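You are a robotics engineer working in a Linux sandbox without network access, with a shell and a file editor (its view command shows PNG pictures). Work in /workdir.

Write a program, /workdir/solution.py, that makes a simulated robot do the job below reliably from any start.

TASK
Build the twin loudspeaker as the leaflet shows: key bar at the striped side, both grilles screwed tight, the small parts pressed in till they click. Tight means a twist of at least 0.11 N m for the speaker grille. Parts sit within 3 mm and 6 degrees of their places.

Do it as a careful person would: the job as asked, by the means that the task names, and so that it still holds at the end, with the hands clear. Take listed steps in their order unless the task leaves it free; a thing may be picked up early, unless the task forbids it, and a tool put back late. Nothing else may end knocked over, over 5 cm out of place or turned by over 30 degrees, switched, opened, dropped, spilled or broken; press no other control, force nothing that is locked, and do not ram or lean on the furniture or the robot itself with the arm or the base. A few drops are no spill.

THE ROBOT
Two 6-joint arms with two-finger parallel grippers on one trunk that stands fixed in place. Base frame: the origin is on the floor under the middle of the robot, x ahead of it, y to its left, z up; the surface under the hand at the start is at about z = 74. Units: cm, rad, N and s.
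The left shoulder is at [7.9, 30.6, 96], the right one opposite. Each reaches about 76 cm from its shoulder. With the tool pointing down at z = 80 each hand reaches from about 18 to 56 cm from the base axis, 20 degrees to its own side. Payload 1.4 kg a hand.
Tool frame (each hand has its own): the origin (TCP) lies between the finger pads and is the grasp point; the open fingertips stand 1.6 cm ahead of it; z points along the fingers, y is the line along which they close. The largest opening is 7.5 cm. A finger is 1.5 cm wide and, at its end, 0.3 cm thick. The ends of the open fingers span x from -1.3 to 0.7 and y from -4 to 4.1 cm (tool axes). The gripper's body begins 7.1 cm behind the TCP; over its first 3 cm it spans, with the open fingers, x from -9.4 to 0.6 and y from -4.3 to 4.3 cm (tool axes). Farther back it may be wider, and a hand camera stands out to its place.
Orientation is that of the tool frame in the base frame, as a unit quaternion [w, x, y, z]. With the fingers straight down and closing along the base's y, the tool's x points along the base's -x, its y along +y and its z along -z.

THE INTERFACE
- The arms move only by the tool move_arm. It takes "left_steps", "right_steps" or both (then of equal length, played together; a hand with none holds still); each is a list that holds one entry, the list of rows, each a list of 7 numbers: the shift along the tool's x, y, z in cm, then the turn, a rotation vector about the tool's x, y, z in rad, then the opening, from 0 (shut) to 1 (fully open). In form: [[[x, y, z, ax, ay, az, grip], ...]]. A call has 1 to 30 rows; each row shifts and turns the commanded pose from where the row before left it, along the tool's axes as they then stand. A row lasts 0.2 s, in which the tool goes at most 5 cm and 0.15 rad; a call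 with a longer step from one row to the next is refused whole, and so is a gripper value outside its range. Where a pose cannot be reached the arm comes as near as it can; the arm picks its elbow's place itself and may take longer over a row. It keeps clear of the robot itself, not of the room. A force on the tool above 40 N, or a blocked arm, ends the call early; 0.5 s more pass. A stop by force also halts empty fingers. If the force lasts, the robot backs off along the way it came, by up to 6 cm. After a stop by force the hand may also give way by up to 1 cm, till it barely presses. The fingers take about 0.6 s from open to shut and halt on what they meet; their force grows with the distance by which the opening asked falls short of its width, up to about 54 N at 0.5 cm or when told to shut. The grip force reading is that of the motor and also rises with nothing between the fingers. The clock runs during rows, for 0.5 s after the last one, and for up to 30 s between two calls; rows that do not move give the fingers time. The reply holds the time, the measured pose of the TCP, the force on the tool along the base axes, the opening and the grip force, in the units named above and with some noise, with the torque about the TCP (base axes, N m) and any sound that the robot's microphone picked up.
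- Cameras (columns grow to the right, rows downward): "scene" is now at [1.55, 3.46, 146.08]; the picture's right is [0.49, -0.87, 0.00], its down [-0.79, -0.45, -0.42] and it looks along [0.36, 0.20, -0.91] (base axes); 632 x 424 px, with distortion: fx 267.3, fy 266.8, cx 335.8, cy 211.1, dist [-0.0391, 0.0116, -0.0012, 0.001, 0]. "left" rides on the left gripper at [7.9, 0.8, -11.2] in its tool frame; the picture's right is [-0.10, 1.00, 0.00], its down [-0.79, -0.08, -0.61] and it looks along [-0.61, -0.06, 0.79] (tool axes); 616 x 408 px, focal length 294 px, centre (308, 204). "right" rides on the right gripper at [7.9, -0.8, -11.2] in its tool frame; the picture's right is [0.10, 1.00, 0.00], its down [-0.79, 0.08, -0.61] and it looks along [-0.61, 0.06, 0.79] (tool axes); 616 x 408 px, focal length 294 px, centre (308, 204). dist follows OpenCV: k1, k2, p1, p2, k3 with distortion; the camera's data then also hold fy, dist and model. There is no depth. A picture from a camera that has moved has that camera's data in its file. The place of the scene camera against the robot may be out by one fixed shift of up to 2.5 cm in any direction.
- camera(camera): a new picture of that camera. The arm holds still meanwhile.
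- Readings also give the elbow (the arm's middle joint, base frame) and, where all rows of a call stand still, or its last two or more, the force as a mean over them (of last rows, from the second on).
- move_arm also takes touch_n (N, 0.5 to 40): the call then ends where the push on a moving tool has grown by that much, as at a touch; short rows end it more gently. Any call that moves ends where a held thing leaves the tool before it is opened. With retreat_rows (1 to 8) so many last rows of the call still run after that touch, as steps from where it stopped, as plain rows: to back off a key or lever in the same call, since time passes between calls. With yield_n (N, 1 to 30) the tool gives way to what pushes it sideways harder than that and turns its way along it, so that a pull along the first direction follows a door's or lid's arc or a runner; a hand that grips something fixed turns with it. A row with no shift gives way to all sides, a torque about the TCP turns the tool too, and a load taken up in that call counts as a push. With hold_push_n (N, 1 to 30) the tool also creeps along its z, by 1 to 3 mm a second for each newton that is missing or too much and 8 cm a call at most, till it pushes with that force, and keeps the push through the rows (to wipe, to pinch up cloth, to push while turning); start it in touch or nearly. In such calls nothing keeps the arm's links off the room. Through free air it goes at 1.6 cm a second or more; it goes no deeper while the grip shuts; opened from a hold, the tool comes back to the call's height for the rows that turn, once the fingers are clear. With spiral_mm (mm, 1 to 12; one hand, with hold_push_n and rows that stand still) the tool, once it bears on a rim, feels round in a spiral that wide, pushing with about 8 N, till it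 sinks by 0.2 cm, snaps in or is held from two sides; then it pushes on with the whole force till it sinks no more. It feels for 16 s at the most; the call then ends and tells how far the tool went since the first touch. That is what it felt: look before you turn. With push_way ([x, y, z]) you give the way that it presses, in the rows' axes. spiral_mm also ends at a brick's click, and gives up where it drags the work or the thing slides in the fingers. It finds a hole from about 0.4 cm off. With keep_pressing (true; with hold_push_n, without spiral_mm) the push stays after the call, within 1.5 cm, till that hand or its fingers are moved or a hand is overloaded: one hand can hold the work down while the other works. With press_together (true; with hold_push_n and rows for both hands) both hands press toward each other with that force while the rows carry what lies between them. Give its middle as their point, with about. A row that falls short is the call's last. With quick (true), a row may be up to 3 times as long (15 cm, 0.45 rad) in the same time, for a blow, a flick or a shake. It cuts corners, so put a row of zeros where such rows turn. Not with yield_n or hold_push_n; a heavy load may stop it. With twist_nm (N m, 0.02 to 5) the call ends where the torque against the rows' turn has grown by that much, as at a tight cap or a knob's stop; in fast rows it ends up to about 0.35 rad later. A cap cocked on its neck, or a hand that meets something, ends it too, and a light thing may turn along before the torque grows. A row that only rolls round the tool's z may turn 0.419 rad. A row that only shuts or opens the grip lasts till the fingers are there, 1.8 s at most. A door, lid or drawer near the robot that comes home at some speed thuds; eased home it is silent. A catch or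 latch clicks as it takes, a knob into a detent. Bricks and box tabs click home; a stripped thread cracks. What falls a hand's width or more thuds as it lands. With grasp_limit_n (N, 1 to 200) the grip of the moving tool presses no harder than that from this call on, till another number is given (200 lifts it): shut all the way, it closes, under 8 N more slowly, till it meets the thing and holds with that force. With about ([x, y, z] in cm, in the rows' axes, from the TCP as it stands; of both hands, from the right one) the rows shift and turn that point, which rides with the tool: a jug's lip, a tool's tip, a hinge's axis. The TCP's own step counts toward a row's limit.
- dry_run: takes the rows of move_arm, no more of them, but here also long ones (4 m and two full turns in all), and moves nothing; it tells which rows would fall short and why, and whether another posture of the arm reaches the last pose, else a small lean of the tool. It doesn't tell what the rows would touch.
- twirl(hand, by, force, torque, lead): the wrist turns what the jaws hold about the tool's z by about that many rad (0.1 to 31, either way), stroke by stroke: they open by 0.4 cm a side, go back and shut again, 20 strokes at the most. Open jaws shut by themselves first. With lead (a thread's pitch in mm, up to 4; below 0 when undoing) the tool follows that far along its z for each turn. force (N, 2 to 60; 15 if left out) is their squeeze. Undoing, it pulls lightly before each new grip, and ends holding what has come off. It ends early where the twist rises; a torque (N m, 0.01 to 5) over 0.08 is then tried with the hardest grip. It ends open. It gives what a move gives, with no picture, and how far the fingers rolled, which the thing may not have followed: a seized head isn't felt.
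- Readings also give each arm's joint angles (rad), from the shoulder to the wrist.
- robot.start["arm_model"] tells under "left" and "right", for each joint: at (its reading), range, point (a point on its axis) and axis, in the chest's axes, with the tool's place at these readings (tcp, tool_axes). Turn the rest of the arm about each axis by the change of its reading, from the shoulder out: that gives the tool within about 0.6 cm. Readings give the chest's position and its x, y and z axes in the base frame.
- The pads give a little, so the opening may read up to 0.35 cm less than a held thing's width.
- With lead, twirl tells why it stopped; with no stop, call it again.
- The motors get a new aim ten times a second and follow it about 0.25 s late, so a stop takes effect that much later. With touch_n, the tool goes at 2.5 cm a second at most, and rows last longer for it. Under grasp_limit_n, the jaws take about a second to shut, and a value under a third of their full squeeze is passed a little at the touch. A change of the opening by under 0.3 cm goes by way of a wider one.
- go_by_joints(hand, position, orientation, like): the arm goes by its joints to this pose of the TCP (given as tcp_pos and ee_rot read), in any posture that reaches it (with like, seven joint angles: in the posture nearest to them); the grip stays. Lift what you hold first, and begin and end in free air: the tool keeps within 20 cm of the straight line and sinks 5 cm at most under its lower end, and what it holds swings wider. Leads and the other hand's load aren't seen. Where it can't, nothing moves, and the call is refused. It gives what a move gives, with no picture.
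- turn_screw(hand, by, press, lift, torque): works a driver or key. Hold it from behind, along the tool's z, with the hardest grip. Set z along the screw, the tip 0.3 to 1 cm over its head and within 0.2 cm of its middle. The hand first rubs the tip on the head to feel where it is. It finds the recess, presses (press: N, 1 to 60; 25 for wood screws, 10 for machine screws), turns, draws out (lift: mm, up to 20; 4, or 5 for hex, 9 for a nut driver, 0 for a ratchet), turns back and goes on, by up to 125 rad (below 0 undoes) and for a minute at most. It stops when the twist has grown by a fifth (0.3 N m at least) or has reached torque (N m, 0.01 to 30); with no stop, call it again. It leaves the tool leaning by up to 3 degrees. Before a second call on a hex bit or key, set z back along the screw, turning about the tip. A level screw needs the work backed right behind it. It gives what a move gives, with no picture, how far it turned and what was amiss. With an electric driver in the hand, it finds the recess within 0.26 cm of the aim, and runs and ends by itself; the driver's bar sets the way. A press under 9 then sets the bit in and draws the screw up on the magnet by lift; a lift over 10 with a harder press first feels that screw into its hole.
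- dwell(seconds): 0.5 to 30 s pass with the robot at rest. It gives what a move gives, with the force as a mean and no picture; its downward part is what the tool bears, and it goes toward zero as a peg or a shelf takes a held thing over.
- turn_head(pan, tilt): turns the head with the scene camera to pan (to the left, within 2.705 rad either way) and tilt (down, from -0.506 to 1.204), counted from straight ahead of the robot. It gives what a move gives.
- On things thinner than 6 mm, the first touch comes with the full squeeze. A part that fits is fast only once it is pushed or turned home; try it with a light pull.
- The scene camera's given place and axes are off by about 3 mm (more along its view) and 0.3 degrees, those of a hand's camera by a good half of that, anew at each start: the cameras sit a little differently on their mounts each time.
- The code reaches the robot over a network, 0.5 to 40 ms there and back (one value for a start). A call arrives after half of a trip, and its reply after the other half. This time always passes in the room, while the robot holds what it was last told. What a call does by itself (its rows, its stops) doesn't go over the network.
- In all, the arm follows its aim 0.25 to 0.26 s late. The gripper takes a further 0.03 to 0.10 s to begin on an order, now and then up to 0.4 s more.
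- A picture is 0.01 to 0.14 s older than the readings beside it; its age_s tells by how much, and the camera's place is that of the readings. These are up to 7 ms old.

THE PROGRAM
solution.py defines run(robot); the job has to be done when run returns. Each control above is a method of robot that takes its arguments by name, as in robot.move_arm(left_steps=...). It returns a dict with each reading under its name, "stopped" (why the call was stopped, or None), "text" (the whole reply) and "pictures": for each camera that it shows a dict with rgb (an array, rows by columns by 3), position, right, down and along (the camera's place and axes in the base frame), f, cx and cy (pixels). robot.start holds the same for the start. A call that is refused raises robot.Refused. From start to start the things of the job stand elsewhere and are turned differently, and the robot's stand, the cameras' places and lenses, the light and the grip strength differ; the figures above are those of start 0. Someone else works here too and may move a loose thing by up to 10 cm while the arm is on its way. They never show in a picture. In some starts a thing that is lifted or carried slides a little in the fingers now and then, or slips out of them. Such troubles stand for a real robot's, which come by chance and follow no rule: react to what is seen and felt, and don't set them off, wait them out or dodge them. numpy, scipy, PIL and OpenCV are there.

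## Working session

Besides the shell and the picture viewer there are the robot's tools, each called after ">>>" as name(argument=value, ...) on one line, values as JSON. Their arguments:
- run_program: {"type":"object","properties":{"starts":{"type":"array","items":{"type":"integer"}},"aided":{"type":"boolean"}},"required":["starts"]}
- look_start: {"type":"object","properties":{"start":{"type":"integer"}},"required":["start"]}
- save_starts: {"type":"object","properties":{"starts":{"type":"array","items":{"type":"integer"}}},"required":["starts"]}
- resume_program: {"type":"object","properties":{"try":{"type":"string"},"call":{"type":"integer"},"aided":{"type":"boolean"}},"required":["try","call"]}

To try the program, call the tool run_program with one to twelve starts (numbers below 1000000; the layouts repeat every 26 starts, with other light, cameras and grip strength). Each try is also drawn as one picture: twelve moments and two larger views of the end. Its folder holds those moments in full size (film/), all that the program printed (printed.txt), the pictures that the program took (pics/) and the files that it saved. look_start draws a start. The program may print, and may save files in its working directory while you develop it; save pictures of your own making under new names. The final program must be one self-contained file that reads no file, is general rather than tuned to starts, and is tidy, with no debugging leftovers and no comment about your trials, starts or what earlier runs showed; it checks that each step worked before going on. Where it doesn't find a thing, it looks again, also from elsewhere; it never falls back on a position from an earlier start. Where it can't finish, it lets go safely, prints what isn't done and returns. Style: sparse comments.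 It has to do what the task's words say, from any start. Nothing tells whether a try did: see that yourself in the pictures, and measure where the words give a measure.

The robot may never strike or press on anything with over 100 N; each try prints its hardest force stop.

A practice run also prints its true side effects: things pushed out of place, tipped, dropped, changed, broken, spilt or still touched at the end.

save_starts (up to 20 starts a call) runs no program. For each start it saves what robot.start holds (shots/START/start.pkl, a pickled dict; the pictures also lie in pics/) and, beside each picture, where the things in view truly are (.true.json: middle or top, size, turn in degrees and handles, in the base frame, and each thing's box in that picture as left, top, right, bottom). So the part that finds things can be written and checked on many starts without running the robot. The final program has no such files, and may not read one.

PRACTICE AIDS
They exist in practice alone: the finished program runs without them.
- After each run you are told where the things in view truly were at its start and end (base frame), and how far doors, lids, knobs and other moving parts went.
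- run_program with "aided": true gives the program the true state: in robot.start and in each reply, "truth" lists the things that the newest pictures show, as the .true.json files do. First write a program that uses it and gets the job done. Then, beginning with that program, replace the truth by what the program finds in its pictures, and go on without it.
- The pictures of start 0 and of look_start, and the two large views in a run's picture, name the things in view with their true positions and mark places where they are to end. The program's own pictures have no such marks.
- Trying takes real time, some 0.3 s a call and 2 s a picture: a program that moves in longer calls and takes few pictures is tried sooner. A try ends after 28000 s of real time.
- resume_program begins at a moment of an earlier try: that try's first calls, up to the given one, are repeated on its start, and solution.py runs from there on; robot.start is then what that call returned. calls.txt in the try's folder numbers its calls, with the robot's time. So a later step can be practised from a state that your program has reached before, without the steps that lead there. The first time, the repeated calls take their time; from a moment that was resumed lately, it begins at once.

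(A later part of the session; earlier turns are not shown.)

```bash
cd /workdir && cat src/k_*.py
```

```text
# ---------------------------------------------------------------- choosing grips and places

TURNS = (0, 0.3, -0.3, 0.6, -0.6, 0.9, -0.9, 1.2, -1.2, 1.5, -1.5, 1.85, -1.85)
PITCHES = (0.17, 0.0, 0.32, -0.2, 0.46, 0.58, 0.7, 0.8, 0.9, -0.4, -0.55)
FAR_PITCHES = (0.7, 0.8, 0.88, 0.94, 0.98, 1.01, 1.04, 1.07, 1.1, 1.13)


class Seat:
    """Where a part belongs on its host, how deep it goes in and how much play it has there.
    press, for a part that clicks in, is the height at which fingertips push it home and how far apart.
    thread is how much further down a part screws. The finer the fit, the less the hand should lean,
    since its camera can't tell distance."""

    def __init__(self, name, on, at, depth, play, press=None, thread=0.0):
        self.name, self.on, self.local = name, on, Pose(at)
        self.depth, self.play, self.press, self.thread, self.thing = depth, play, press, thread, None
        self.short = 0.45 * depth if press else 0.05 if thread else 0.6
        self.lean = 0.3 if play < 0.15 else 0.6

    @property
    def host(self):
        return self.on.thing if isinstance(self.on, Seat) else self.on

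    @property
    def pose(self):
        return self.host.pose @ self.local


class Grip:
    """A way to hold a thing: the tool's pose and the middle of the grip, in the thing's frame.
    The open hand may come at it askew, and leave it to the pads to turn it square."""

    def __init__(self, arm, tool, point, width, cost, askew=Pose()):
        self.arm, self.tool, self.point, self.width, self.cost = arm, tool, np.array(point, float), width, cost
        self.strain, self.opening, self.askew = cost, None, askew

    @property
    def onset(self):
        return self.askew @ self.tool


class Place:
    """Where a held thing is to go, how far short of it the fingers let it come, and how wide they may open there."""

    def __init__(self, pose, cost, short, opening):
        self.pose, self.cost, self.short, self.opening = pose, cost, short, opening


def heading(R):
    return np.arctan2(-R[0, 1], R[1, 1])


def pitch_of(R):
    return np.arctan2(-R[2, 0], -R[2, 2])


class Planner(Motion):
    @staticmethod
    def strain(arm, pose):
        """What it costs to work with the tool at this pose; infinite if it can't be done."""
        q = arm.joints(pose, 0.04)
        if q is None or arm.joints(pose.shifted(3 * UP), 0.01) is None:
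            return np.inf
        margin = np.minimum(q - Q_LO, Q_HI - q)
        pitch = pitch_of(pose.R)
        return 4 * np.maximum(0.2 - margin, 0).sum() + 2 * max(0.65 + BEND - q[2], 0) + 0.12 * abs(q[5]) \
            + 0.3 * abs(q[4] - PI / 2) + abs(pitch - 0.15) + 2 * max(pitch - 0.5, 0) + max(-pitch, 0)

    def hand_gap(self, arm, pose, width, obstacles, table=True):
        pts, room = arm.points(width)
        gap = self.clearance(pose(pts), room, obstacles, 1.5, False)
        return min(gap, (pose(pts)[:, 2] - room).min() - TABLE + 0.2) if table else gap

    def grips(self, thing):
        """All grips that an arm can reach, the best first. Whether they are free is left to vet."""
        pose, out = thing.pose, []
        for rank, (point, closing, width, reach) in enumerate(thing.kind.grips):
            spot, any_way = pose(point), closing is None and abs(pose.R[2, 2]) > 0.97
            for arm in self.arms:
                azimuth, far = bearing(arm, spot)
                if any_way:
                    ways = [rz(azimuth + turn)[:, 1] for turn in TURNS]
                else:
                    y = unit(np.cross(UP, pose.R[:, 2])) if closing is None else pose.R @ rz(closing)[:, 0]
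                    ways = [y, -y] if abs(y[2]) < 0.75 else []
                for y in ways * int(far < 77):
                    z = unit(y * y[2] - UP)
                    square = np.c_[np.cross(y, z), y, z]
                    off, styles = wrap(azimuth - heading(square)), [(0, 0, 0, reach, PITCHES, 0.1 * rank)]
                    if far > (60 if abs(off) < 0.8 else 52) and abs(off) < (0.1 if any_way else 1.6):
                        spare = 0.07 * width if closing is None else np.ptp(pose(thing.kind.hull) @ square[:, 0]) / 2 - 0.7
                        styles += [(skew, roll, share * spare, 1.42, FAR_PITCHES, 1 + 5 * abs(skew) + 6 * abs(roll) + share)
                                   for skew in {0, np.clip(off, -0.3, 0.3), np.clip(off, -0.6, 0.6)} for share in (0, 0.5, 1)
                                   for roll in (0, 0.2, -0.2, 0.4, -0.4)[:5 if far > 69 else 1]]
                    for skew, roll, back, out_by, pitches, penalty in styles:
                        middle = spot + back * square[:, 0]
                        for pitch in pitches:
                            R = square @ ry(-pitch)
                            askew = Pose(spot, rz(skew) @ rotm(roll * R[:, 2])) @ Pose(-spot)
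                            tool = Pose(middle - R @ [0.05 + 0.25 * np.sin(pitch) * (out_by == reach), 0, out_by], R)
                            tool.p[2] += max(TABLE + 0.14 - tool(finger_points(width))[:, 2].min(), 0)
                            cost = self.strain(arm, askew @ tool) + penalty + thing.kind.mass * 1.5 * norm((middle - thing.centre)[:2])
                            if cost < np.inf:
                                out.append(Grip(arm, pose.inv @ tool, pose.inv(middle), width, cost, pose.inv @ askew @ pose))
        return sorted(out, key=lambda g: g.cost)

    def vet(self, thing, grip, obstacles):
        """Find how wide the fingers may open on their way to a grip."""
        for rise in np.arange(0, 0.4 if thing.parent is None else 0.6, 0.05):
            lifted = grip.tool.shifted(rise * thing.pose.R[2])
            if thing.shape.distance(lifted(finger_points(grip.width + 0.5))).min() > 0.1 and (
                    thing.parent is None or self.hand_gap(grip.arm, thing.pose @ lifted, grip.width + 0.4, obstacles) > 0.2):
                break
        else:
            return False
        arm, tool = grip.arm, thing.pose @ grip.askew @ lifted
        span = grip.width + norm(rotv(grip.askew.R)) * thing.kind.radius * 1.4
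        for penalty, extra in ((0, 1.8), (0.2, 1.2), (0.7, 0.7), (1.5, 0.4)):
            opening = min(span + extra, OPEN)
            gap = min(self.hand_gap(arm, tool.shifted(h * UP), w, obstacles)
                      for h, w in ((0, opening), (0, grip.width), (1.5, opening), (3, opening)))
            if gap > 0.2 and thing.shape.distance(thing.pose.inv(tool(finger_points(opening)))).min() > 0.09:
                view = max(self.hiding(tool.shifted(h * UP)(arm.mount.p), thing.centre, thing) for h in (1, 3))
                grip.tool, grip.opening = lifted, opening
                grip.cost += penalty + 2 * max(0.3 - gap, 0) + 3 * view + max(0.8 - opening + span, 0)
                grip.cost += 1.5 * sum(a is arm and norm(tool.minus(p) * [1, 1, 1, 6, 6, 6]) < 2.2 for a, p in self.failed_grips)
                return view < 1.5
        return False

    def place(self, grip, pose, obstacles, short=0.0, limit=np.inf):
        """Whether the grip can bring its thing to within short above this pose."""
        arm, tool = grip.arm, pose @ grip.tool
        if limit <= 0 or not -0.7 < pitch_of(tool.R) < 1.2 or abs(tool.R[2, 1]) > 0.75:
            return None
        cost = self.strain(arm, tool) + 2 * abs(tool.R[2, 1])
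        if TRUNK.hides(pose.p + circle(0, 0, 1, 0, 4), tool(arm.mount.p), 0.4).any():
            return None
        rise = 0.0
        while rise <= short and cost + rise < limit:
            gap = self.hand_gap(arm, tool.shifted(rise * UP), grip.width, obstacles)
            for penalty, extra in ((0, 1.0), (0.4, 0.5)) * int(gap > 0.04):
                opening = min(grip.width + extra, OPEN)
                if all(self.hand_gap(arm, tool.shifted((rise + h) * UP), opening, obstacles) > (0.12 if h else 0.04) for h in (0, 0.5, 2)):
                    return Place(pose, cost + penalty + rise, rise, opening)
            rise += max(0.06, 0.05 - gap)
        return None

    def placing(self, grip, kind, pose, obstacles, short=0.1, limit=np.inf):
        """The best place among those that the thing's symmetry makes alike, or None."""
        y = grip.tool.R[:, 1]
        if kind.period:
            turns = np.arange(0, 6.28, kind.period)
        elif abs(pose.R[2, 2]) > 0.97:
            turns = (bearing(grip.arm, pose.p)[0] - heading(pose.R @ grip.tool.R) + np.array(TURNS)) * np.sign(pose.R[2, 2])
        else:
            turns = np.arctan2(pose.R[2, 1], pose.R[2, 0]) - np.arctan2(y[1], y[0]) + np.array([PI / 2, -PI / 2])
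        best = None
        for turn in turns:
            found = self.place(grip, pose @ Pose(R=rz(turn)), obstacles, short, limit)
            if found and found.cost < limit:
                best, limit = found, found.cost
        return best

    def offers(self, thing, obstacles):
        """The free grips, about the best first, without those that a round thing makes alike."""
        given = []
        for grip in self.grips(thing):
            key = grip.arm, round(pitch_of(thing.pose.R @ grip.tool.R), 2)
            if given.count(key) < 3 and self.vet(thing, grip, obstacles):
                if not thing.kind.period and abs(thing.pose.R[2, 2]) > 0.97:
                    given += [key] * (3 if grip.cost < grip.strain + 0.1 else 1)
                given += [key] * int(grip.strain > 3)
                yield grip

    def choose(self, thing, pose, short=0.1, offers=None, obstacles=None, lean=np.inf):
        """The cheapest way to bring a thing to a pose in one move: cost, grip and place."""
        obstacles, best = obstacles or self.obstacles(thing), (np.inf, None, None)
        for grip in offers or self.offers(thing, obstacles):
            if grip.strain > best[0]:
                break
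            cost = grip.cost + 0.2 * (grip.arm not in self.unparked) + 20 * max(pitch_of(grip.tool.R) - lean, 0)
            place = self.placing(grip, thing.kind, pose, obstacles, short, best[0] - cost)
            if place:
                best = cost + place.cost, grip, place
        return best

    def room_at(self, points, but, keep_off=None):
        """How far each point of the table is from everything on it, and from the case if it stood at keep_off."""
        P = np.c_[points, np.full(len(points), TABLE + 0.3)]
        out = np.minimum(self.inland(P), P[:, 0] - 19)
        if keep_off is not None:
            out = np.minimum(out, norm(np.maximum(np.abs(keep_off.inv(P)[:, :2]) - [11.3, 5.8], 0)) - 0.7)
        for t in self.things:
            if t is not but and t.parent is None:
                lo, hi, Q = t.kind.hull.min(0)[:2], t.kind.hull.max(0)[:2], t.pose.inv(P)[:, :2]
                gap = norm(Q - np.clip(Q, lo, hi)) if t.name in LARGE else norm((P - t.centre)[:, :2]) - t.kind.radius
                out = np.minimum(out, gap - 1.0 * (t.name in ("case", "leaflet")))
        return out

    def spots(self, thing, toward, keep_off=None):
        """Free spots of the table within easy reach as cost, place and turn (None for any), the best first."""
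        grid = np.stack(np.meshgrid(np.arange(26, 58, 2.0), np.arange(-56, 57, 2.0)), -1).reshape(-1, 2)
        far = np.array([norm(grid - shoulder(arm.side)[:2]) for arm in toward]).min(0)
        grid, far = grid[(far < 56) & (far > 24)], far[(far < 56) & (far > 24)]
        cost = 0.12 * np.maximum(far - 43, 0) + 0.1 * np.maximum(30 - far, 0) + 0.02 * norm(grid - thing.centre[:2])
        if thing.name in SMALL:
            room = self.room_at(grid, thing, keep_off) - thing.kind.radius
            out = [(c + 0.25 * max(5.5 - r, 0), p, None) for c, p, r in zip(cost, grid, room) if r > 1.5]
        else:
            plan = np.array([(x, y, 0) for x in np.linspace(-11, 11, 11) for y in np.linspace(-5.5, 5.5, 6)])
            out = []
            for yaw in np.arange(12) * PI / 12:
                room = self.room_at((grid[:, None] + (plan @ rz(yaw).T)[:, :2]).reshape(-1, 2), thing, keep_off)
                out += [(c + 0.5 * max(3 - r, 0), p, yaw) for c, p, r in zip(cost, grid, room.reshape(len(grid), -1).min(1)) if r > 1.0]
        return sorted(out, key=lambda o: o[0])

    def staging(self, thing, seat=None, keep_off=None):
        """The cheapest way to put a thing down elsewhere, from where it goes well to its seat: cost, grip and place."""
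        kind, here, obstacles = thing.kind, thing.local, self.obstacles(thing)
        offers = list(self.offers(thing, obstacles))
        toward = [min(self.arms, key=lambda a: bearing(a, seat.pose.p)[1])] if seat else self.arms
        spots, options = [], []
        for cost, spot, yaw in self.spots(thing, toward, keep_off) + self.spots(thing, self.arms, keep_off):
            reached = any(bearing(arm, np.r_[spot, 0])[1] < 60 for arm in {g.arm for g in offers})
            if reached and len(spots) < 6 and all(norm(spot - p) > 9 or yaw != y for _, p, y in spots):
                spots.append((cost, spot, yaw))
        for cost, spot, yaw in spots * bool(offers):
            for R in kind.rests[:1] if here.tilt < 0.1 else kind.rests:
                level = abs(R[2, 2]) > 0.999
                for turn in np.arange(0, kind.period + 0.01 if level else 6.28, PI / 6) if yaw is None else (yaw, yaw + PI):
                    pose = kind.resting(*spot, rz(turn) @ R)
                    first, grip, place = self.choose(thing, pose, 0.1, offers, obstacles)
                    if grip and (norm(pose.p - here.p) > 5 or norm(place.pose.minus(here)[3:]) > 0.4):
                        options.append((first + cost, grip, place))
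        best = np.inf, None, None
        for cost, grip, place in sorted(options, key=lambda o: o[0])[:40]:
            if cost + 0.5 < best[0]:
                thing.local = place.pose
                onward = self.choose(thing, seat.pose, seat.short, lean=seat.lean)[0] if seat else np.inf
                thing.local = here
                best = min(best, (cost + min(onward, 7 * bool(seat) + 2 * place.pose.tilt), grip, place), key=lambda o: o[0])
        return best

    def accessible(self, seat, obstacles):
        """Whether some grip leaves room for the hand at a seat."""
        thing = self.named(seat.name)[0]
        here, thing.local = thing.local, seat.pose
        grips, thing.local = self.grips(thing), here
        high = seat.pose.shifted(seat.short * UP)
        return any(self.hand_gap(g.arm, high @ g.tool, g.width + 1, obstacles) > 0.2 for g in grips if g.cost < 1.3)

    def bench_spots(self, case):
        """Poses for the case in good reach of the arms, with what stands in their way, the best first."""
        out, pose = [], case.local
        others = [t for t in self.things if t is not case and t.parent is None]
        skins = [t.pose(t.kind.skin if t.name in LARGE else t.kind.centre[None]) for t in others]
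        marks = np.array([(*p, 0) for p in COLLARS + POSTS])
        corners = np.array([(x, y, 0) for x in (-11.3, 11.3) for y in (-5.8, 5.8)])
        bases = np.array([shoulder(side)[:2] for side in SIDES])
        P = np.concatenate(skins)
        starts = np.cumsum([0] + [len(s) for s in skins])[:-1]
        size = np.array([0 if t.name in LARGE else t.kind.radius for t in others])
        fixed = np.array([t.name in ("rack", "leaflet") for t in others])
        dear = np.array([9.0 if t.name == "baffle" else 4.0 if t.kind.size < 3.5 else 2.5 for t in others])
        poses = [flat(x, y, pose.yaw + turn) for x in np.arange(24, 48, 2.0) for y in np.arange(-24, 25, 2.0)
                 for turn in np.radians(np.arange(-90, 91, 15))]
        for at in poses + [pose]:
            far = norm(at(marks)[:, None, :2] - bases)
            if far[:2].min(1).max() > 45.5 or far.min() < 24 or self.inland(at(corners)).min() < 0.5 or at(corners)[:, 0].min() < 19:
                continue
            gap = np.minimum.reduceat(norm(np.maximum(np.abs(at.inv(P)[:, :2]) - [11.3, 5.8], 0)), starts) - size
            blocked = (gap < 1.2) & (at is not pose)
            if not (blocked & fixed).any():
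                cost = dear[blocked].sum() + 0.6 * (np.maximum(3.5 - gap, 0) * ~blocked * ~fixed).sum() \
                    + 0.2 * np.maximum(far.max(0) - 48, 0).sum() + 1.5 * (at is not pose) + 0.5 * abs(wrap(at.yaw - pose.yaw)) \
                    + 0.5 * max(far[:2].min(1).max() - 42, 0) + 0.3 * max(23 - at(corners)[:, 0].min(), 0)
                out.append((cost, at, [t for t, b in zip(others, blocked) if b]))
        return sorted(out, key=lambda o: o[0])
```

```bash
cd /workdir && cat src/l_*.py
```

```text
# ---------------------------------------------------------------- picking, placing and pressing

STEP, TURN_OPENING, THREAD = 0.13, 6.8, 3 * PI


def say(*words, **options):
    pass


class Handler(Planner):
    def move_to(self, arm, pose, speed=0.5):
        path = arm.line(pose)
        if path is None or not arm.lead(path, speed=speed):
            raise Trouble("the %s arm can't go straight on" % arm.side)

    def recognise(self, view, thing):
        if not (self.confirm(view, thing) if thing.name in SMALL and thing.parent is None else self.observe(view, thing).good):
            raise Lost(thing)

    def see_hosts(self, view, host):
        """Observe the case and what is built into it, up to host."""
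        fits = [self.observe(view, t) for t in lineage(host)]
        say("   hosts", fits, [round(f.surprise) for f in fits], end="")
        if max(f.count for f in fits) > 25 and not any(f.good for f in fits) \
                and not any(self.follow(view, t) for t in lineage(host) if t.name in LARGE):
            raise Lost(lineage(host)[0])

    def grasp(self, thing, grip, force):
        arm = grip.arm
        arm.grip = grip.opening / OPEN
        self.travel(arm, (thing.pose @ grip.onset).shifted(3 * UP), True)
        view = arm.view()
        if thing.parent is None:
            self.see_large(view)
        else:
            self.see_hosts(view, thing.parent)
        self.recognise(view, thing)
        point, middle = grip.tool.inv(grip.point), grip.askew(grip.point)
        slack = (grip.opening - grip.width) / 2
        if slack < 0.55:
            high = (thing.pose @ grip.onset).shifted(1.2 * UP)
            self.move_to(arm, high)
            arm.settle(high, [0.4 * slack, 0.4 * slack, 0.3], point=point, turn=0.02)
            arm.glide(thing.pose(middle) + 0.25 * UP - arm.tool(point), point)
        else:
            self.move_to(arm, (thing.pose @ grip.onset).shifted(0.35 * UP))
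        within = 0.07 if thing.kind.size < 4 else 0.12
        for again in range(3):
            arm.settle(thing.pose @ grip.onset, within, point=point, turn=0.02)
            if again < 2:
                self.observe(arm.view(), thing)
                if np.abs(arm.tool(point) - thing.pose(middle)).max() < 1.3 * within:
                    break
        miss = arm.tool(point) - thing.pose(middle)
        say("  grip miss", arm.tool.R.T @ miss * 10, end="")
        if norm(miss) > 0.45:
            raise Lost(thing)
        arm.set_grip(0, 6, grasp_limit_n=force)
        say("  width", arm.width, "of", grip.width, arm.reply[arm.side + "_gripper_force"], self.robot.n)
        if not -0.4 < arm.width - grip.width < 0.3 or arm.width < 0.1:
            arm.set_grip(grip.opening, 3)
            raise Lost(thing)

    def pick(self, thing, grip):
        """The pads centre the thing and square it."""
        arm = grip.arm
        self.failed_grips.append((arm, thing.pose @ grip.onset))
        self.grasp(thing, grip, 50 if thing.kind.mass > 0.1 else 25)
        self.failed_grips.pop()
        thing.attach(arm)
        thing.local = thing.local @ grip.askew
        thing.stir(norm(rotv(grip.askew.R)), 0)
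        thing.shape, arm.held, arm.hold, arm.load = thing.kind.shape, thing, grip, thing.kind.mass
        self.belief.loosen(thing.at, [0.04, 0.15, 0.03, 0.03, 0.015, 0.03 * bool(thing.kind.period)])
        local, way = thing.local, grip.tool.R[:, 1]
        rows = [np.r_[0, 1, 0, np.cross(local.R @ grip.point, [0, 1, 0])]]
        miss = [-local(grip.point)[1]]
        for axis in [UP] + [np.cross(UP, way)] * bool(thing.kind.period):
            rows.append(np.r_[0, 0, 0, np.cross(local.R @ axis, [0, 1, 0])])
            miss.append(-(local.R @ axis)[1])
        self.belief.know(self.belief.rows((thing.at, np.array(rows))), np.array(miss), [0.02, 0.015, 0.01][:len(rows)])
        arm.glide(1.2 * UP, thing.local.p)
        self.belief.loosen(thing.at, [0.03, 0.005, 0.03, 0.005, 0.03, 0.005])

    def let_go(self, arm, opening, host=None, push=0.0):
        """Ease off to a light push, open, and draw straight up."""
        if arm.held:
            arm.unload(host)
        arm.bear(push, [0, 0, TIP])
        arm.set_grip(opening, 3)
        arm.glide(1.2 * UP, [0, 0, TIP])
        self.rise(arm, 1.5)

    def look_held(self, arm, host=None):
        """One view of the held thing, which may have slid between the pads, and of where it goes."""
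        view, thing = arm.view(), arm.held
        if host is None:
            self.see_large(view)
        else:
            self.see_hosts(view, host)
        others = self.covers(view, thing.centre, thing.kind.radius, thing)
        fit, kept = thing.sight(view, others, 0.35), self.belief.P.copy()
        if not fit.good or fit.match < 0.75 or fit.surprise > 15:
            for across, swing in ((0.06, 0.12), (0.4, 0.25))[:1 if fit.good else 2]:
                self.belief.loosen(thing.at, [across, 0.01, across, 0.01, swing, 0.01])
                self.belief.loosen_along(thing.at, 0.4 * arm.tool.R[2] * [1, 0, 1])
                slid = thing.sight(view, others)
                if slid.good and slid.match > max(fit.match + 0.15, 0.55 if fit.good else 0.48):
                    say("   SLID", fit, end="")
                    fit = slid
                    break
            else:
                self.belief.P = kept
        if fit.good:
            thing.accept(view, fit)
        say("   held", fit, "%.0f" % fit.surprise, thing.local.p, np.degrees(rotv(thing.pose.R)), self.robot.n)
        return fit.good

    def carry(self, arm, goal, height, host=None):
        """Bring the held thing to a height over its goal, and look."""
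        obstacles = self.obstacles()
        pts, room = self.carried_points(arm)
        tool = goal @ arm.held.local.inv
        while height < 8 and self.clearance(tool.shifted(height * UP)(pts), room, obstacles) < 0.9:
            height += 0.5
        q = arm.joints(tool, 0.0)
        if q is None:
            raise Trouble("out of reach")
        self.travel(arm, self.raised(arm, q, height), True)
        self.look_held(arm, host)

    def set_down(self, arm, place):
        grip, thing = arm.hold, arm.held
        self.carry(arm, place.pose, 2.0)
        foot, level = thing.local(thing.kind.centre * [1, 1, 0]), place.pose @ thing.local.inv
        pts, room = arm.points(grip.width)
        for share in np.linspace(0, 1, 5):
            R = rotm(share * (place.pose @ grip.tool).minus(level)[3:]) @ level.R
            tool = Pose(level(foot) - R @ foot, R)
            tool.p[2] += TABLE - tool(thing.local(thing.kind.hull))[:, 2].min() if share else 0
            spare = (tool(pts)[:, 2] - room).min() - TABLE
            if spare > -0.12:
                break
        tool.p[2] += max(-spare - 0.1, 0)
        self.move_to(arm, tool.shifted(0.5 * UP))
        arm.settle(tool.shifted(0.3 * UP), [0.4, 0.4, 0.15], point=foot, turn=0.012)
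        arm.glide((tool(foot)[2] - arm.tool(foot)[2] - 0.3) * UP, foot)
        say('  set down', (arm.tool(foot) - tool(foot)) * 10, np.degrees(rotv(thing.pose.R @ place.pose.R.T)))
        self.let_go(arm, place.opening)
        turn = wrap(heading(thing.pose.R @ grip.tool.R) - heading(place.pose.R @ grip.tool.R))
        thing.put(thing.kind.resting(*thing.centre[:2], rz(turn) @ place.pose.R), 0.3)
        self.recognise(arm.view(), thing)

    def look_past(self, arm, over, host):
        """A large part hides where it goes, so hold it aside, to the left and right, and look."""
        pts, room = self.carried_points(arm)
        for side in (2.5, -2.5):
            for back in (3.5, 2.0, 0.0):
                pose = over.shifted(side * over.R[:, 1] + back * unit(over.R[:, 0] * [1, 1, 0]))
                if arm.line(pose) and self.clearance(pose(pts), room, self.obstacles()) > 0.6:
                    self.move_to(arm, pose)
                    self.look_held(arm, host)
                    break

    def lay_in(self, arm, host, local):
        """Lead a plate corner first into its seat, up against both walls, and lay it down."""
        def spot(height, inset):
            return host.pose(local(corner + [-side * inset, inset, height]))

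        def tool(pose, height, inset):
            return (host.pose @ pose @ thing.local.inv).shifted(spot(height, inset) - spot(0, 0))

        thing = arm.held
        for side in (1, -1, 1, -1):
            corner = np.array([10.94 * side, -5.44, 0])
            tipped = local @ Pose(corner, rotm([0.046, 0.023 * side, 0])) @ Pose(-corner)
            for again in range(2):
                point, q = thing.local(corner), arm.joints(tool(tipped, 0.33, -0.11), 0.0)
                if q is None:
                    raise Trouble("out of reach")
                q[SMOOTH] += np.linalg.solve(arm.leverage(q, point)[:3, SMOOTH], spot(1.0, 0.25) - spot(0.33, -0.11))
                if not again:
                    self.move_to(arm, arm.model(q)[0], 0.25)
                arm.settle(arm.model(q)[0], [0.1, 0.1, 0.15], point=point, turn=np.array([0.01, 0.01, 0.007]))
                if not again and not self.look_held(arm, host):
                    raise Trouble("the %s has shifted in the fingers" % thing.name)
            for height, inset in ((0.33, 0.25), (0.33, -0.28), (-0.05, -0.28)):
                arm.glide(spot(height, inset) - thing.pose(corner), point)
                say("  corner", (local.inv(host.pose.inv(thing.pose(corner))) - corner) * [-10 * side, 10, 10], np.degrees((host.pose.inv @ thing.pose).minus(local)[3:]), self.robot.n)
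            self.move_to(arm, tool(local, -0.1, -0.15), 0.15)
            arm.bear(2, thing.local.p)
            off = (host.pose.inv @ thing.pose).minus(local)
            say("  laid", off[:3] * 10, np.degrees(off[3:]), arm.force, self.robot.n)
            if off[2] + 10.94 * abs(off[4]) + 5.44 * abs(off[3]) < 0.38:
                return
            self.move_to(arm, tool(local, 1.4, 0), 0.25)
            host.stir(0.1, 0.008)
            self.look_held(arm, host)
        raise Trouble("the %s doesn't go in" % thing.name)

    def enter(self, arm, place, seat, local):
        """Lead the held thing into its seat as far as the fingers let it."""
        thing, host, clicks = arm.held, seat.host, arm.clicks

        def goal(height):
            return (host.pose @ local @ thing.local.inv).shifted(height * UP)

        def miss():
            return thing.pose.minus(host.pose @ local)

        def gone_in(force):
            """The readings run ahead of the hand by 0.3 mm for each newton that it presses."""
            enough = min(0.35 if seat.play < 0.15 else 0.25, 0.5 * (seat.depth - low))
            return arm.clicks > clicks or miss()[2] < seat.depth - enough - 0.03 * force

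        self.carry(arm, host.pose @ local, seat.depth + 1.5, host)
        if norm(thing.local.inv.minus(arm.hold.tool) * [1, 1, 1, 4, 4, 4]) > 0.6:
            arm.hold.tool = thing.local.inv
            anew = self.place(arm.hold, host.pose @ local, self.obstacles(thing), seat.short + 0.1)
            if anew is None or pitch_of(goal(0).R) > seat.lean + 0.4:
                raise Trouble("the %s has shifted in the fingers" % thing.name)
            place.short, place.opening = anew.short, anew.opening
        if thing.name in LARGE:
            self.look_past(arm, goal(seat.depth + 0.9), host)
            return self.lay_in(arm, host, local)
        low = max(seat.depth - 0.75, place.short - 0.15)
        fine, lean = np.clip(0.7 * seat.play, 0.05, 0.1), 0.022 if thing.kind.size < 4.5 else 0.012
        turn = np.array([lean, lean, np.clip(0.5 * seat.play / thing.kind.radius, 0.005, 0.02) if thing.kind.period else 0.1])
        self.move_to(arm, goal(seat.depth + 0.6))
        away = unit((place.pose.p - arm.tool(arm.mount.p)) * [1, 1, 0])
        for aside in np.outer([0, 0, -0.12, 0.12, -0.24, 0.24], away):
            for again in range(3):
                arm.settle(goal(seat.depth + 0.25).shifted(aside), [fine, fine, 0.11], point=thing.local.p, turn=turn)
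                if again < 2:
                    seen = self.look_held(arm, host)
                    if again and not seen:
                        raise Trouble("the %s has shifted in the fingers" % thing.name)
                    if seen and np.abs(miss()[:2] - aside[:2]).max() < 1.2 * fine and (np.abs(miss()[3:]) < 1.3 * turn).all():
                        break
            say("  aligned", miss()[:3] * 10, np.degrees(miss()[3:]), self.robot.n)
            arm.glide(low * UP + aside - miss()[:3], thing.local.p)
            say("  lowered", miss()[:3] * 10, np.degrees(miss()[3:]), "to", low * 10, self.robot.n)
            for force in (0, 4, 7) if seat.press else (0, 3.5):
                if force:
                    arm.bear(force, thing.local.p)
                    say("  urged", force, miss()[:3] * 10, self.robot.n)
                inside = place.short > seat.depth - 0.3 or gone_in(force)
                if inside:
                    break
            else:
                arm.bear(0.5, thing.local.p)
                self.belief.loosen(thing.at, [0.03, 0.005, 0.03, 0.005, 0.005, 0.005])
                lineage(host)[0].stir(0.04, 0.003)
                self.look_held(arm, host)
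                inside = gone_in(2)
            if inside:
                if miss()[2] > place.short + 0.9:
                    self.move_to(arm, goal(place.short + 0.3).shifted(miss()[:3] * [0.5, 0.5, 0]), 0.15)
                if low > place.short and miss()[2] > place.short + 0.1 * bool(force):
                    arm.glide((place.short - 0.2 - miss()[2]) * UP, thing.local.p)
                    say("  down", miss()[:3] * 10, np.degrees(miss()[3:]), self.robot.n)
                return
            if seat.play < 0.1 and 0 < miss()[2] - seat.depth < 0.4:
                self.belief.loosen_along(thing.at, 0.15 * unit(thing.local.p - arm.mount.p))
                self.belief.know((thing.errors() - carried(host.pose.p, thing.pose.p) @ host.errors())[2:3],
                                 [seat.depth - miss()[2]], [0.05])
            say("  blocked", miss()[:3] * 10, np.degrees(miss()[3:]), self.robot.n)
            arm.glide((seat.depth + 0.35 - miss()[2]) * UP, thing.local.p)
        raise Trouble("the %s doesn't go in" % thing.name)

    def insert(self, arm, place, seat):
        """Leave the held thing in its seat: a grille with a first turn, a part that clicks in pushed as far as the fingers go."""
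        thing, clicks = arm.held, arm.clicks
        thing.home = seat.host.pose.inv @ place.pose
        self.enter(arm, place, seat, thing.home)
        for force in (3,) if not seat.press or place.short > 0.05 else (6, 12, 18):
            if arm.clicks == clicks:
                arm.bear(force, thing.local.p)
                say("  bore", force, thing.pose.minus(seat.host.pose @ thing.home)[:3] * 10, arm.force, self.robot.n)
        if seat.thread:
            thing.turned = self.stroke(arm, thing, 1, most=9)[0]
        else:
            self.let_go(arm, place.opening, seat.host, 3.0 * (arm.clicks > clicks))
        thing.clicked = arm.clicks > clicks
        thing.shape = SEATED.get(thing.name, thing.shape)

    def make_fast(self, arm, thing, seat):
        """Screw or press home a part that lies in its seat, and check it."""
        if seat.thread:
            arm = self.screw(thing, seat)
        for again in range(3 * bool(seat.press)):
            if not thing.clicked:
                self.check_seated(arm, thing, seat, 0.6 * seat.depth)
            elif again:
                break
            arm = self.press(thing, seat)
        if seat.press and not thing.clicked:
            raise Trouble("the %s doesn't click" % thing.name)
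        self.check_seated(arm, thing, seat)

    def locate(self, thing):
        """Pin down a part on the case by looking from several sides."""
        eyes, good = [], 0
        self.belief.reset(thing.at, [0.4, 0.4, 0.5, 0.15, 0.15, 0.15 * bool(thing.kind.period) + 0.01])
        while good < 3:
            view = len(eyes) < 5 and self.look_at(thing.centre, 16 + thing.kind.size / 2, eyes, thing)
            if not view:
                raise Lost(thing)
            eyes.append(view.cam.p)
            self.see_hosts(view, thing.parent)
            if not good:
                others, matches, starts = self.covers(view, thing.centre, thing.kind.radius, thing), [], (thing.local, thing.home)
                for thing.local in starts:
                    matches.append(thing.sight(view, others).match)
                thing.local = starts[np.argmax(matches)]
            fit = self.observe(view, thing, 0.5)
            good += fit.good
            say("  locate", fit, thing.local.p, np.degrees(rotv(thing.local.R)), self.robot.n)

    @staticmethod
    def in_line(thing, proud):
        off = thing.local.minus(thing.home)
        angle = norm(off[3:]) if thing.kind.period else thing.local.tilt
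        return norm(off[:2]) < 0.25 and off[2] < 0.22 + proud and angle < 0.085 + 0.12 / thing.kind.size + 0.2 * proud

    def check_seated(self, arm, thing, seat, proud=0.0):
        """See that a part lies in its seat, or in line with it and so much higher at the most."""
        view, fits, local = arm.view() if arm else self.look_at(thing.centre, 20, thing=thing), [], thing.home
        if view is None:
            raise Lost(thing)
        swing = 1 / thing.kind.radius if thing.kind.period else 0.01
        snug = [0.6 * seat.play, 0.6 * seat.play, 0.04 + 0.4 * proud, 0.008 + 0.03 * proud, 0.008 + 0.03 * proud, 0.6 * seat.play * swing]
        lineage(seat.host)[0].stir(0.08, 0.006)
        self.see_hosts(view, seat.host)
        thing.local = local.shifted((0.4 * proud - seat.thread) * UP)
        for sigma in ([0.3, 0.3, 0.4, 0.08, 0.08, 0.3 * swing], snug):
            self.belief.reset(thing.at, sigma)
            fits.append(thing.sight(view, self.covers(view, thing.centre, thing.kind.radius, thing), 0.4))
        say("  seated?", fits, [round(f.surprise) for f in fits], [((seat.host.pose.inv @ f.pose).minus(local) * [10, 10, 10, 57, 57, 57]).round(1) for f in fits], self.robot.n)
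        if thing.clicked or fits[1].good and fits[1].match > fits[0].match - 0.12:
            return thing.accept(view, fits[1]) if proud and fits[1].good else None
        if fits[0].good:
            thing.local = seat.host.pose.inv @ fits[0].pose
        self.locate(thing)
        if not self.in_line(thing, proud):
            raise Trouble("the %s sits askew" % thing.name)

    def press(self, thing, seat):
        """Push a part home with the fingertips."""
        height, span = seat.press
        spot, obstacles, options = thing.pose([0, 0, height]), self.obstacles(thing), []
        for arm in self.arms:
            for turn in (heading(arm.tool.R), *(bearing(arm, spot)[0] + np.array(TURNS))):
                for pitch in (0.08, 0.17, 0.32, 0.46, 0.6):
                    point = np.array([np.interp(pitch, [0.08, 0.25], [0.07, 0.45]), 0, 1.54])
                    R = stance(turn, pitch)
                    tool = Pose(spot - R @ point, R)
                    cost = self.strain(arm, tool) + 0.3 * norm(tool.minus(arm.tool)[3:]) + (arm not in self.unparked)
                    options.append((cost, arm, tool, point))
        for cost, arm, tool, point in sorted(options, key=lambda o: o[0]):
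            if cost < np.inf and self.hand_gap(arm, tool.shifted(-0.2 * UP), span, obstacles) > 0.1:
                break
        else:
            raise Trouble("no way to press the " + thing.name)
        arm.grip, clicks = span / OPEN, arm.clicks - thing.clicked
        if norm(tool.minus(arm.tool) * [1, 1, 0.5, 5, 5, 5]) > 3:
            self.travel(arm, tool.shifted(2.5 * UP), True)
            view = arm.view()
            self.see_hosts(view, seat.host)
            self.observe(view, thing)
        else:
            arm.set_grip(span, 3)
        tool = Pose(thing.pose([0, 0, height]) - tool.R @ point, tool.R)
        self.move_to(arm, tool.shifted(0.6 * UP))
        arm.settle(tool.shifted(0.4 * UP), [0.08, 0.08, 0.2], point=point, turn=0.03)
        arm.glide(tool(point) - arm.tool(point) - 0.35 * UP, point)
        for force in (2, 7, 13, 20, 27):
            if arm.clicks <= clicks or force <= (13 if thing.clicked else 7):
                low = seat.pose([0, 0, height])[2] - arm.tool(point)[2]
                if force == 7 and low < -0.2:
                    arm.glide((low - 0.3) * UP, point)
                arm.bear(force, point)
                say("  pressed", force, (arm.tool(point) - seat.pose([0, 0, height])) * 10, arm.force, self.robot.n)
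        arm.bear(0, point)
        arm.grip = 3 / OPEN
        self.rise(arm, 2.5)
        thing.clicked = arm.clicks > clicks
        return arm

    def sweep(self, arm, tool, thing, way, obstacles):
        """Readings that turn the tool about a grille's axis, clockwise for way 1, as far as the hand is free."""
        axis, out = thing.pose.p, []
        for angle in np.arange(20) * STEP:
            pose = Pose(axis, rz(-way * angle)) @ Pose(-axis) @ tool
            q = arm.joints(pose, 0.06)
            if q is None or out and self.hand_gap(arm, pose, TURN_OPENING, obstacles) < 0.12:
                break
            out.append(q)
        return out

    def turning_grip(self, thing, way):
        point, _, width, reach = thing.kind.grips[0]
        spot, obstacles, best = thing.pose(point), self.obstacles(thing), (np.inf, None)
        for arm in self.arms:
            for pitch in (0, 0.17, 0.32):
                for turn in np.arange(-2.0, 2.01, STEP):
                    R = stance(bearing(arm, spot)[0] + turn, pitch)
                    tool = Pose(spot - R @ [0.05 + 0.25 * np.sin(pitch), 0, reach], R)
                    cost = 0.4 * self.strain(arm, tool) + 3 * pitch + 0.3 * (arm not in self.unparked)
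                    if cost - 20 * STEP < best[0] and self.hand_gap(arm, tool, TURN_OPENING, obstacles) > 0.17:
                        steps = len(self.sweep(arm, tool, thing, way, obstacles))
                        if steps > 3 and cost - steps * STEP < best[0]:
                            best = cost - steps * STEP, Grip(arm, thing.pose.inv @ tool, point, width, 0)
        if best[1] is None:
            raise Trouble("no room to turn the grille")
        best[1].opening = TURN_OPENING
        return best[1]

    def stroke(self, arm, thing, way, fine=False, most=20):
        """Turn the gripped grille, and let go. Tells how far it went and whether it has come tight."""
        path, point = self.sweep(arm, arm.tool, thing, way, self.obstacles(thing))[:most], arm.tool.inv(thing.centre)
        aims = [arm.neutral(b) + np.clip((b - a) / np.radians(0.1), -1, 1) * arm.friction(b) + arm.spring(b, -3 * (1 + way) / 2 * UP, point)
                for a, b in zip(path, path[1:])]
        done, tight, twists = 0, False, thing.twists
        while done < len(aims) and not tight:
            leg = aims[done:done + (1 if fine else 3)]
            done += len(leg)
            if not arm.play(leg, speed=0.4):
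                break
            twists.append(way * arm.twist)
            extra = np.array(twists[-3:]) - np.median(twists[:-3] or twists)
            tight = way > 0 and len(twists) > 5 and (extra.min() > 0.1 and extra.mean() > 0.15 or extra[1:].min() > 0.26)
        say("  stroke %.0f" % np.degrees(done * STEP), np.array(twists[-12:]), arm.width, self.robot.n)
        self.let_go(arm, TURN_OPENING, self.named("baffle")[0])
        self.named("case")[0].stir(*((0.25, 0.03) if tight else (0.06, 0.005)))
        return done * STEP, tight

    def screw(self, thing, seat):
        """Turn a grille on its collar till its twist rises. The pads slip before the case turns. Tells the last hand at it."""
        stalls = 0
        while thing.turned < THREAD + 5 and stalls < 2:
            thing.local = thing.home.shifted(-seat.thread * min(thing.turned / THREAD, 1) * UP)
            self.belief.reset(thing.at, [0.06, 0.06, 0.06, 0.01, 0.01, 0.001])
            grip = self.turning_grip(thing, 1)
            self.grasp(thing, grip, 13 if thing.turned < THREAD + 1.2 and not stalls else 19)
            more, tight = self.stroke(grip.arm, thing, 1, fine=thing.turned > THREAD - 2.6)
            thing.turned += max(more, STEP)
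            say("  turned %.0f" % np.degrees(thing.turned), tight)
            if tight and thing.turned > THREAD - 1.5:
                return grip.arm
            stalls += tight
        thing.turned = min(thing.turned, THREAD) + 1
        while thing.turned > 0:
            grip = self.turning_grip(thing, -1)
            self.grasp(thing, grip, 25)
            thing.turned -= max(self.stroke(grip.arm, thing, -1)[0], STEP)
        thing.local, thing.turned, thing.twists = thing.home, 0.0, []
        raise Trouble("the grille's thread hasn't taken")
```

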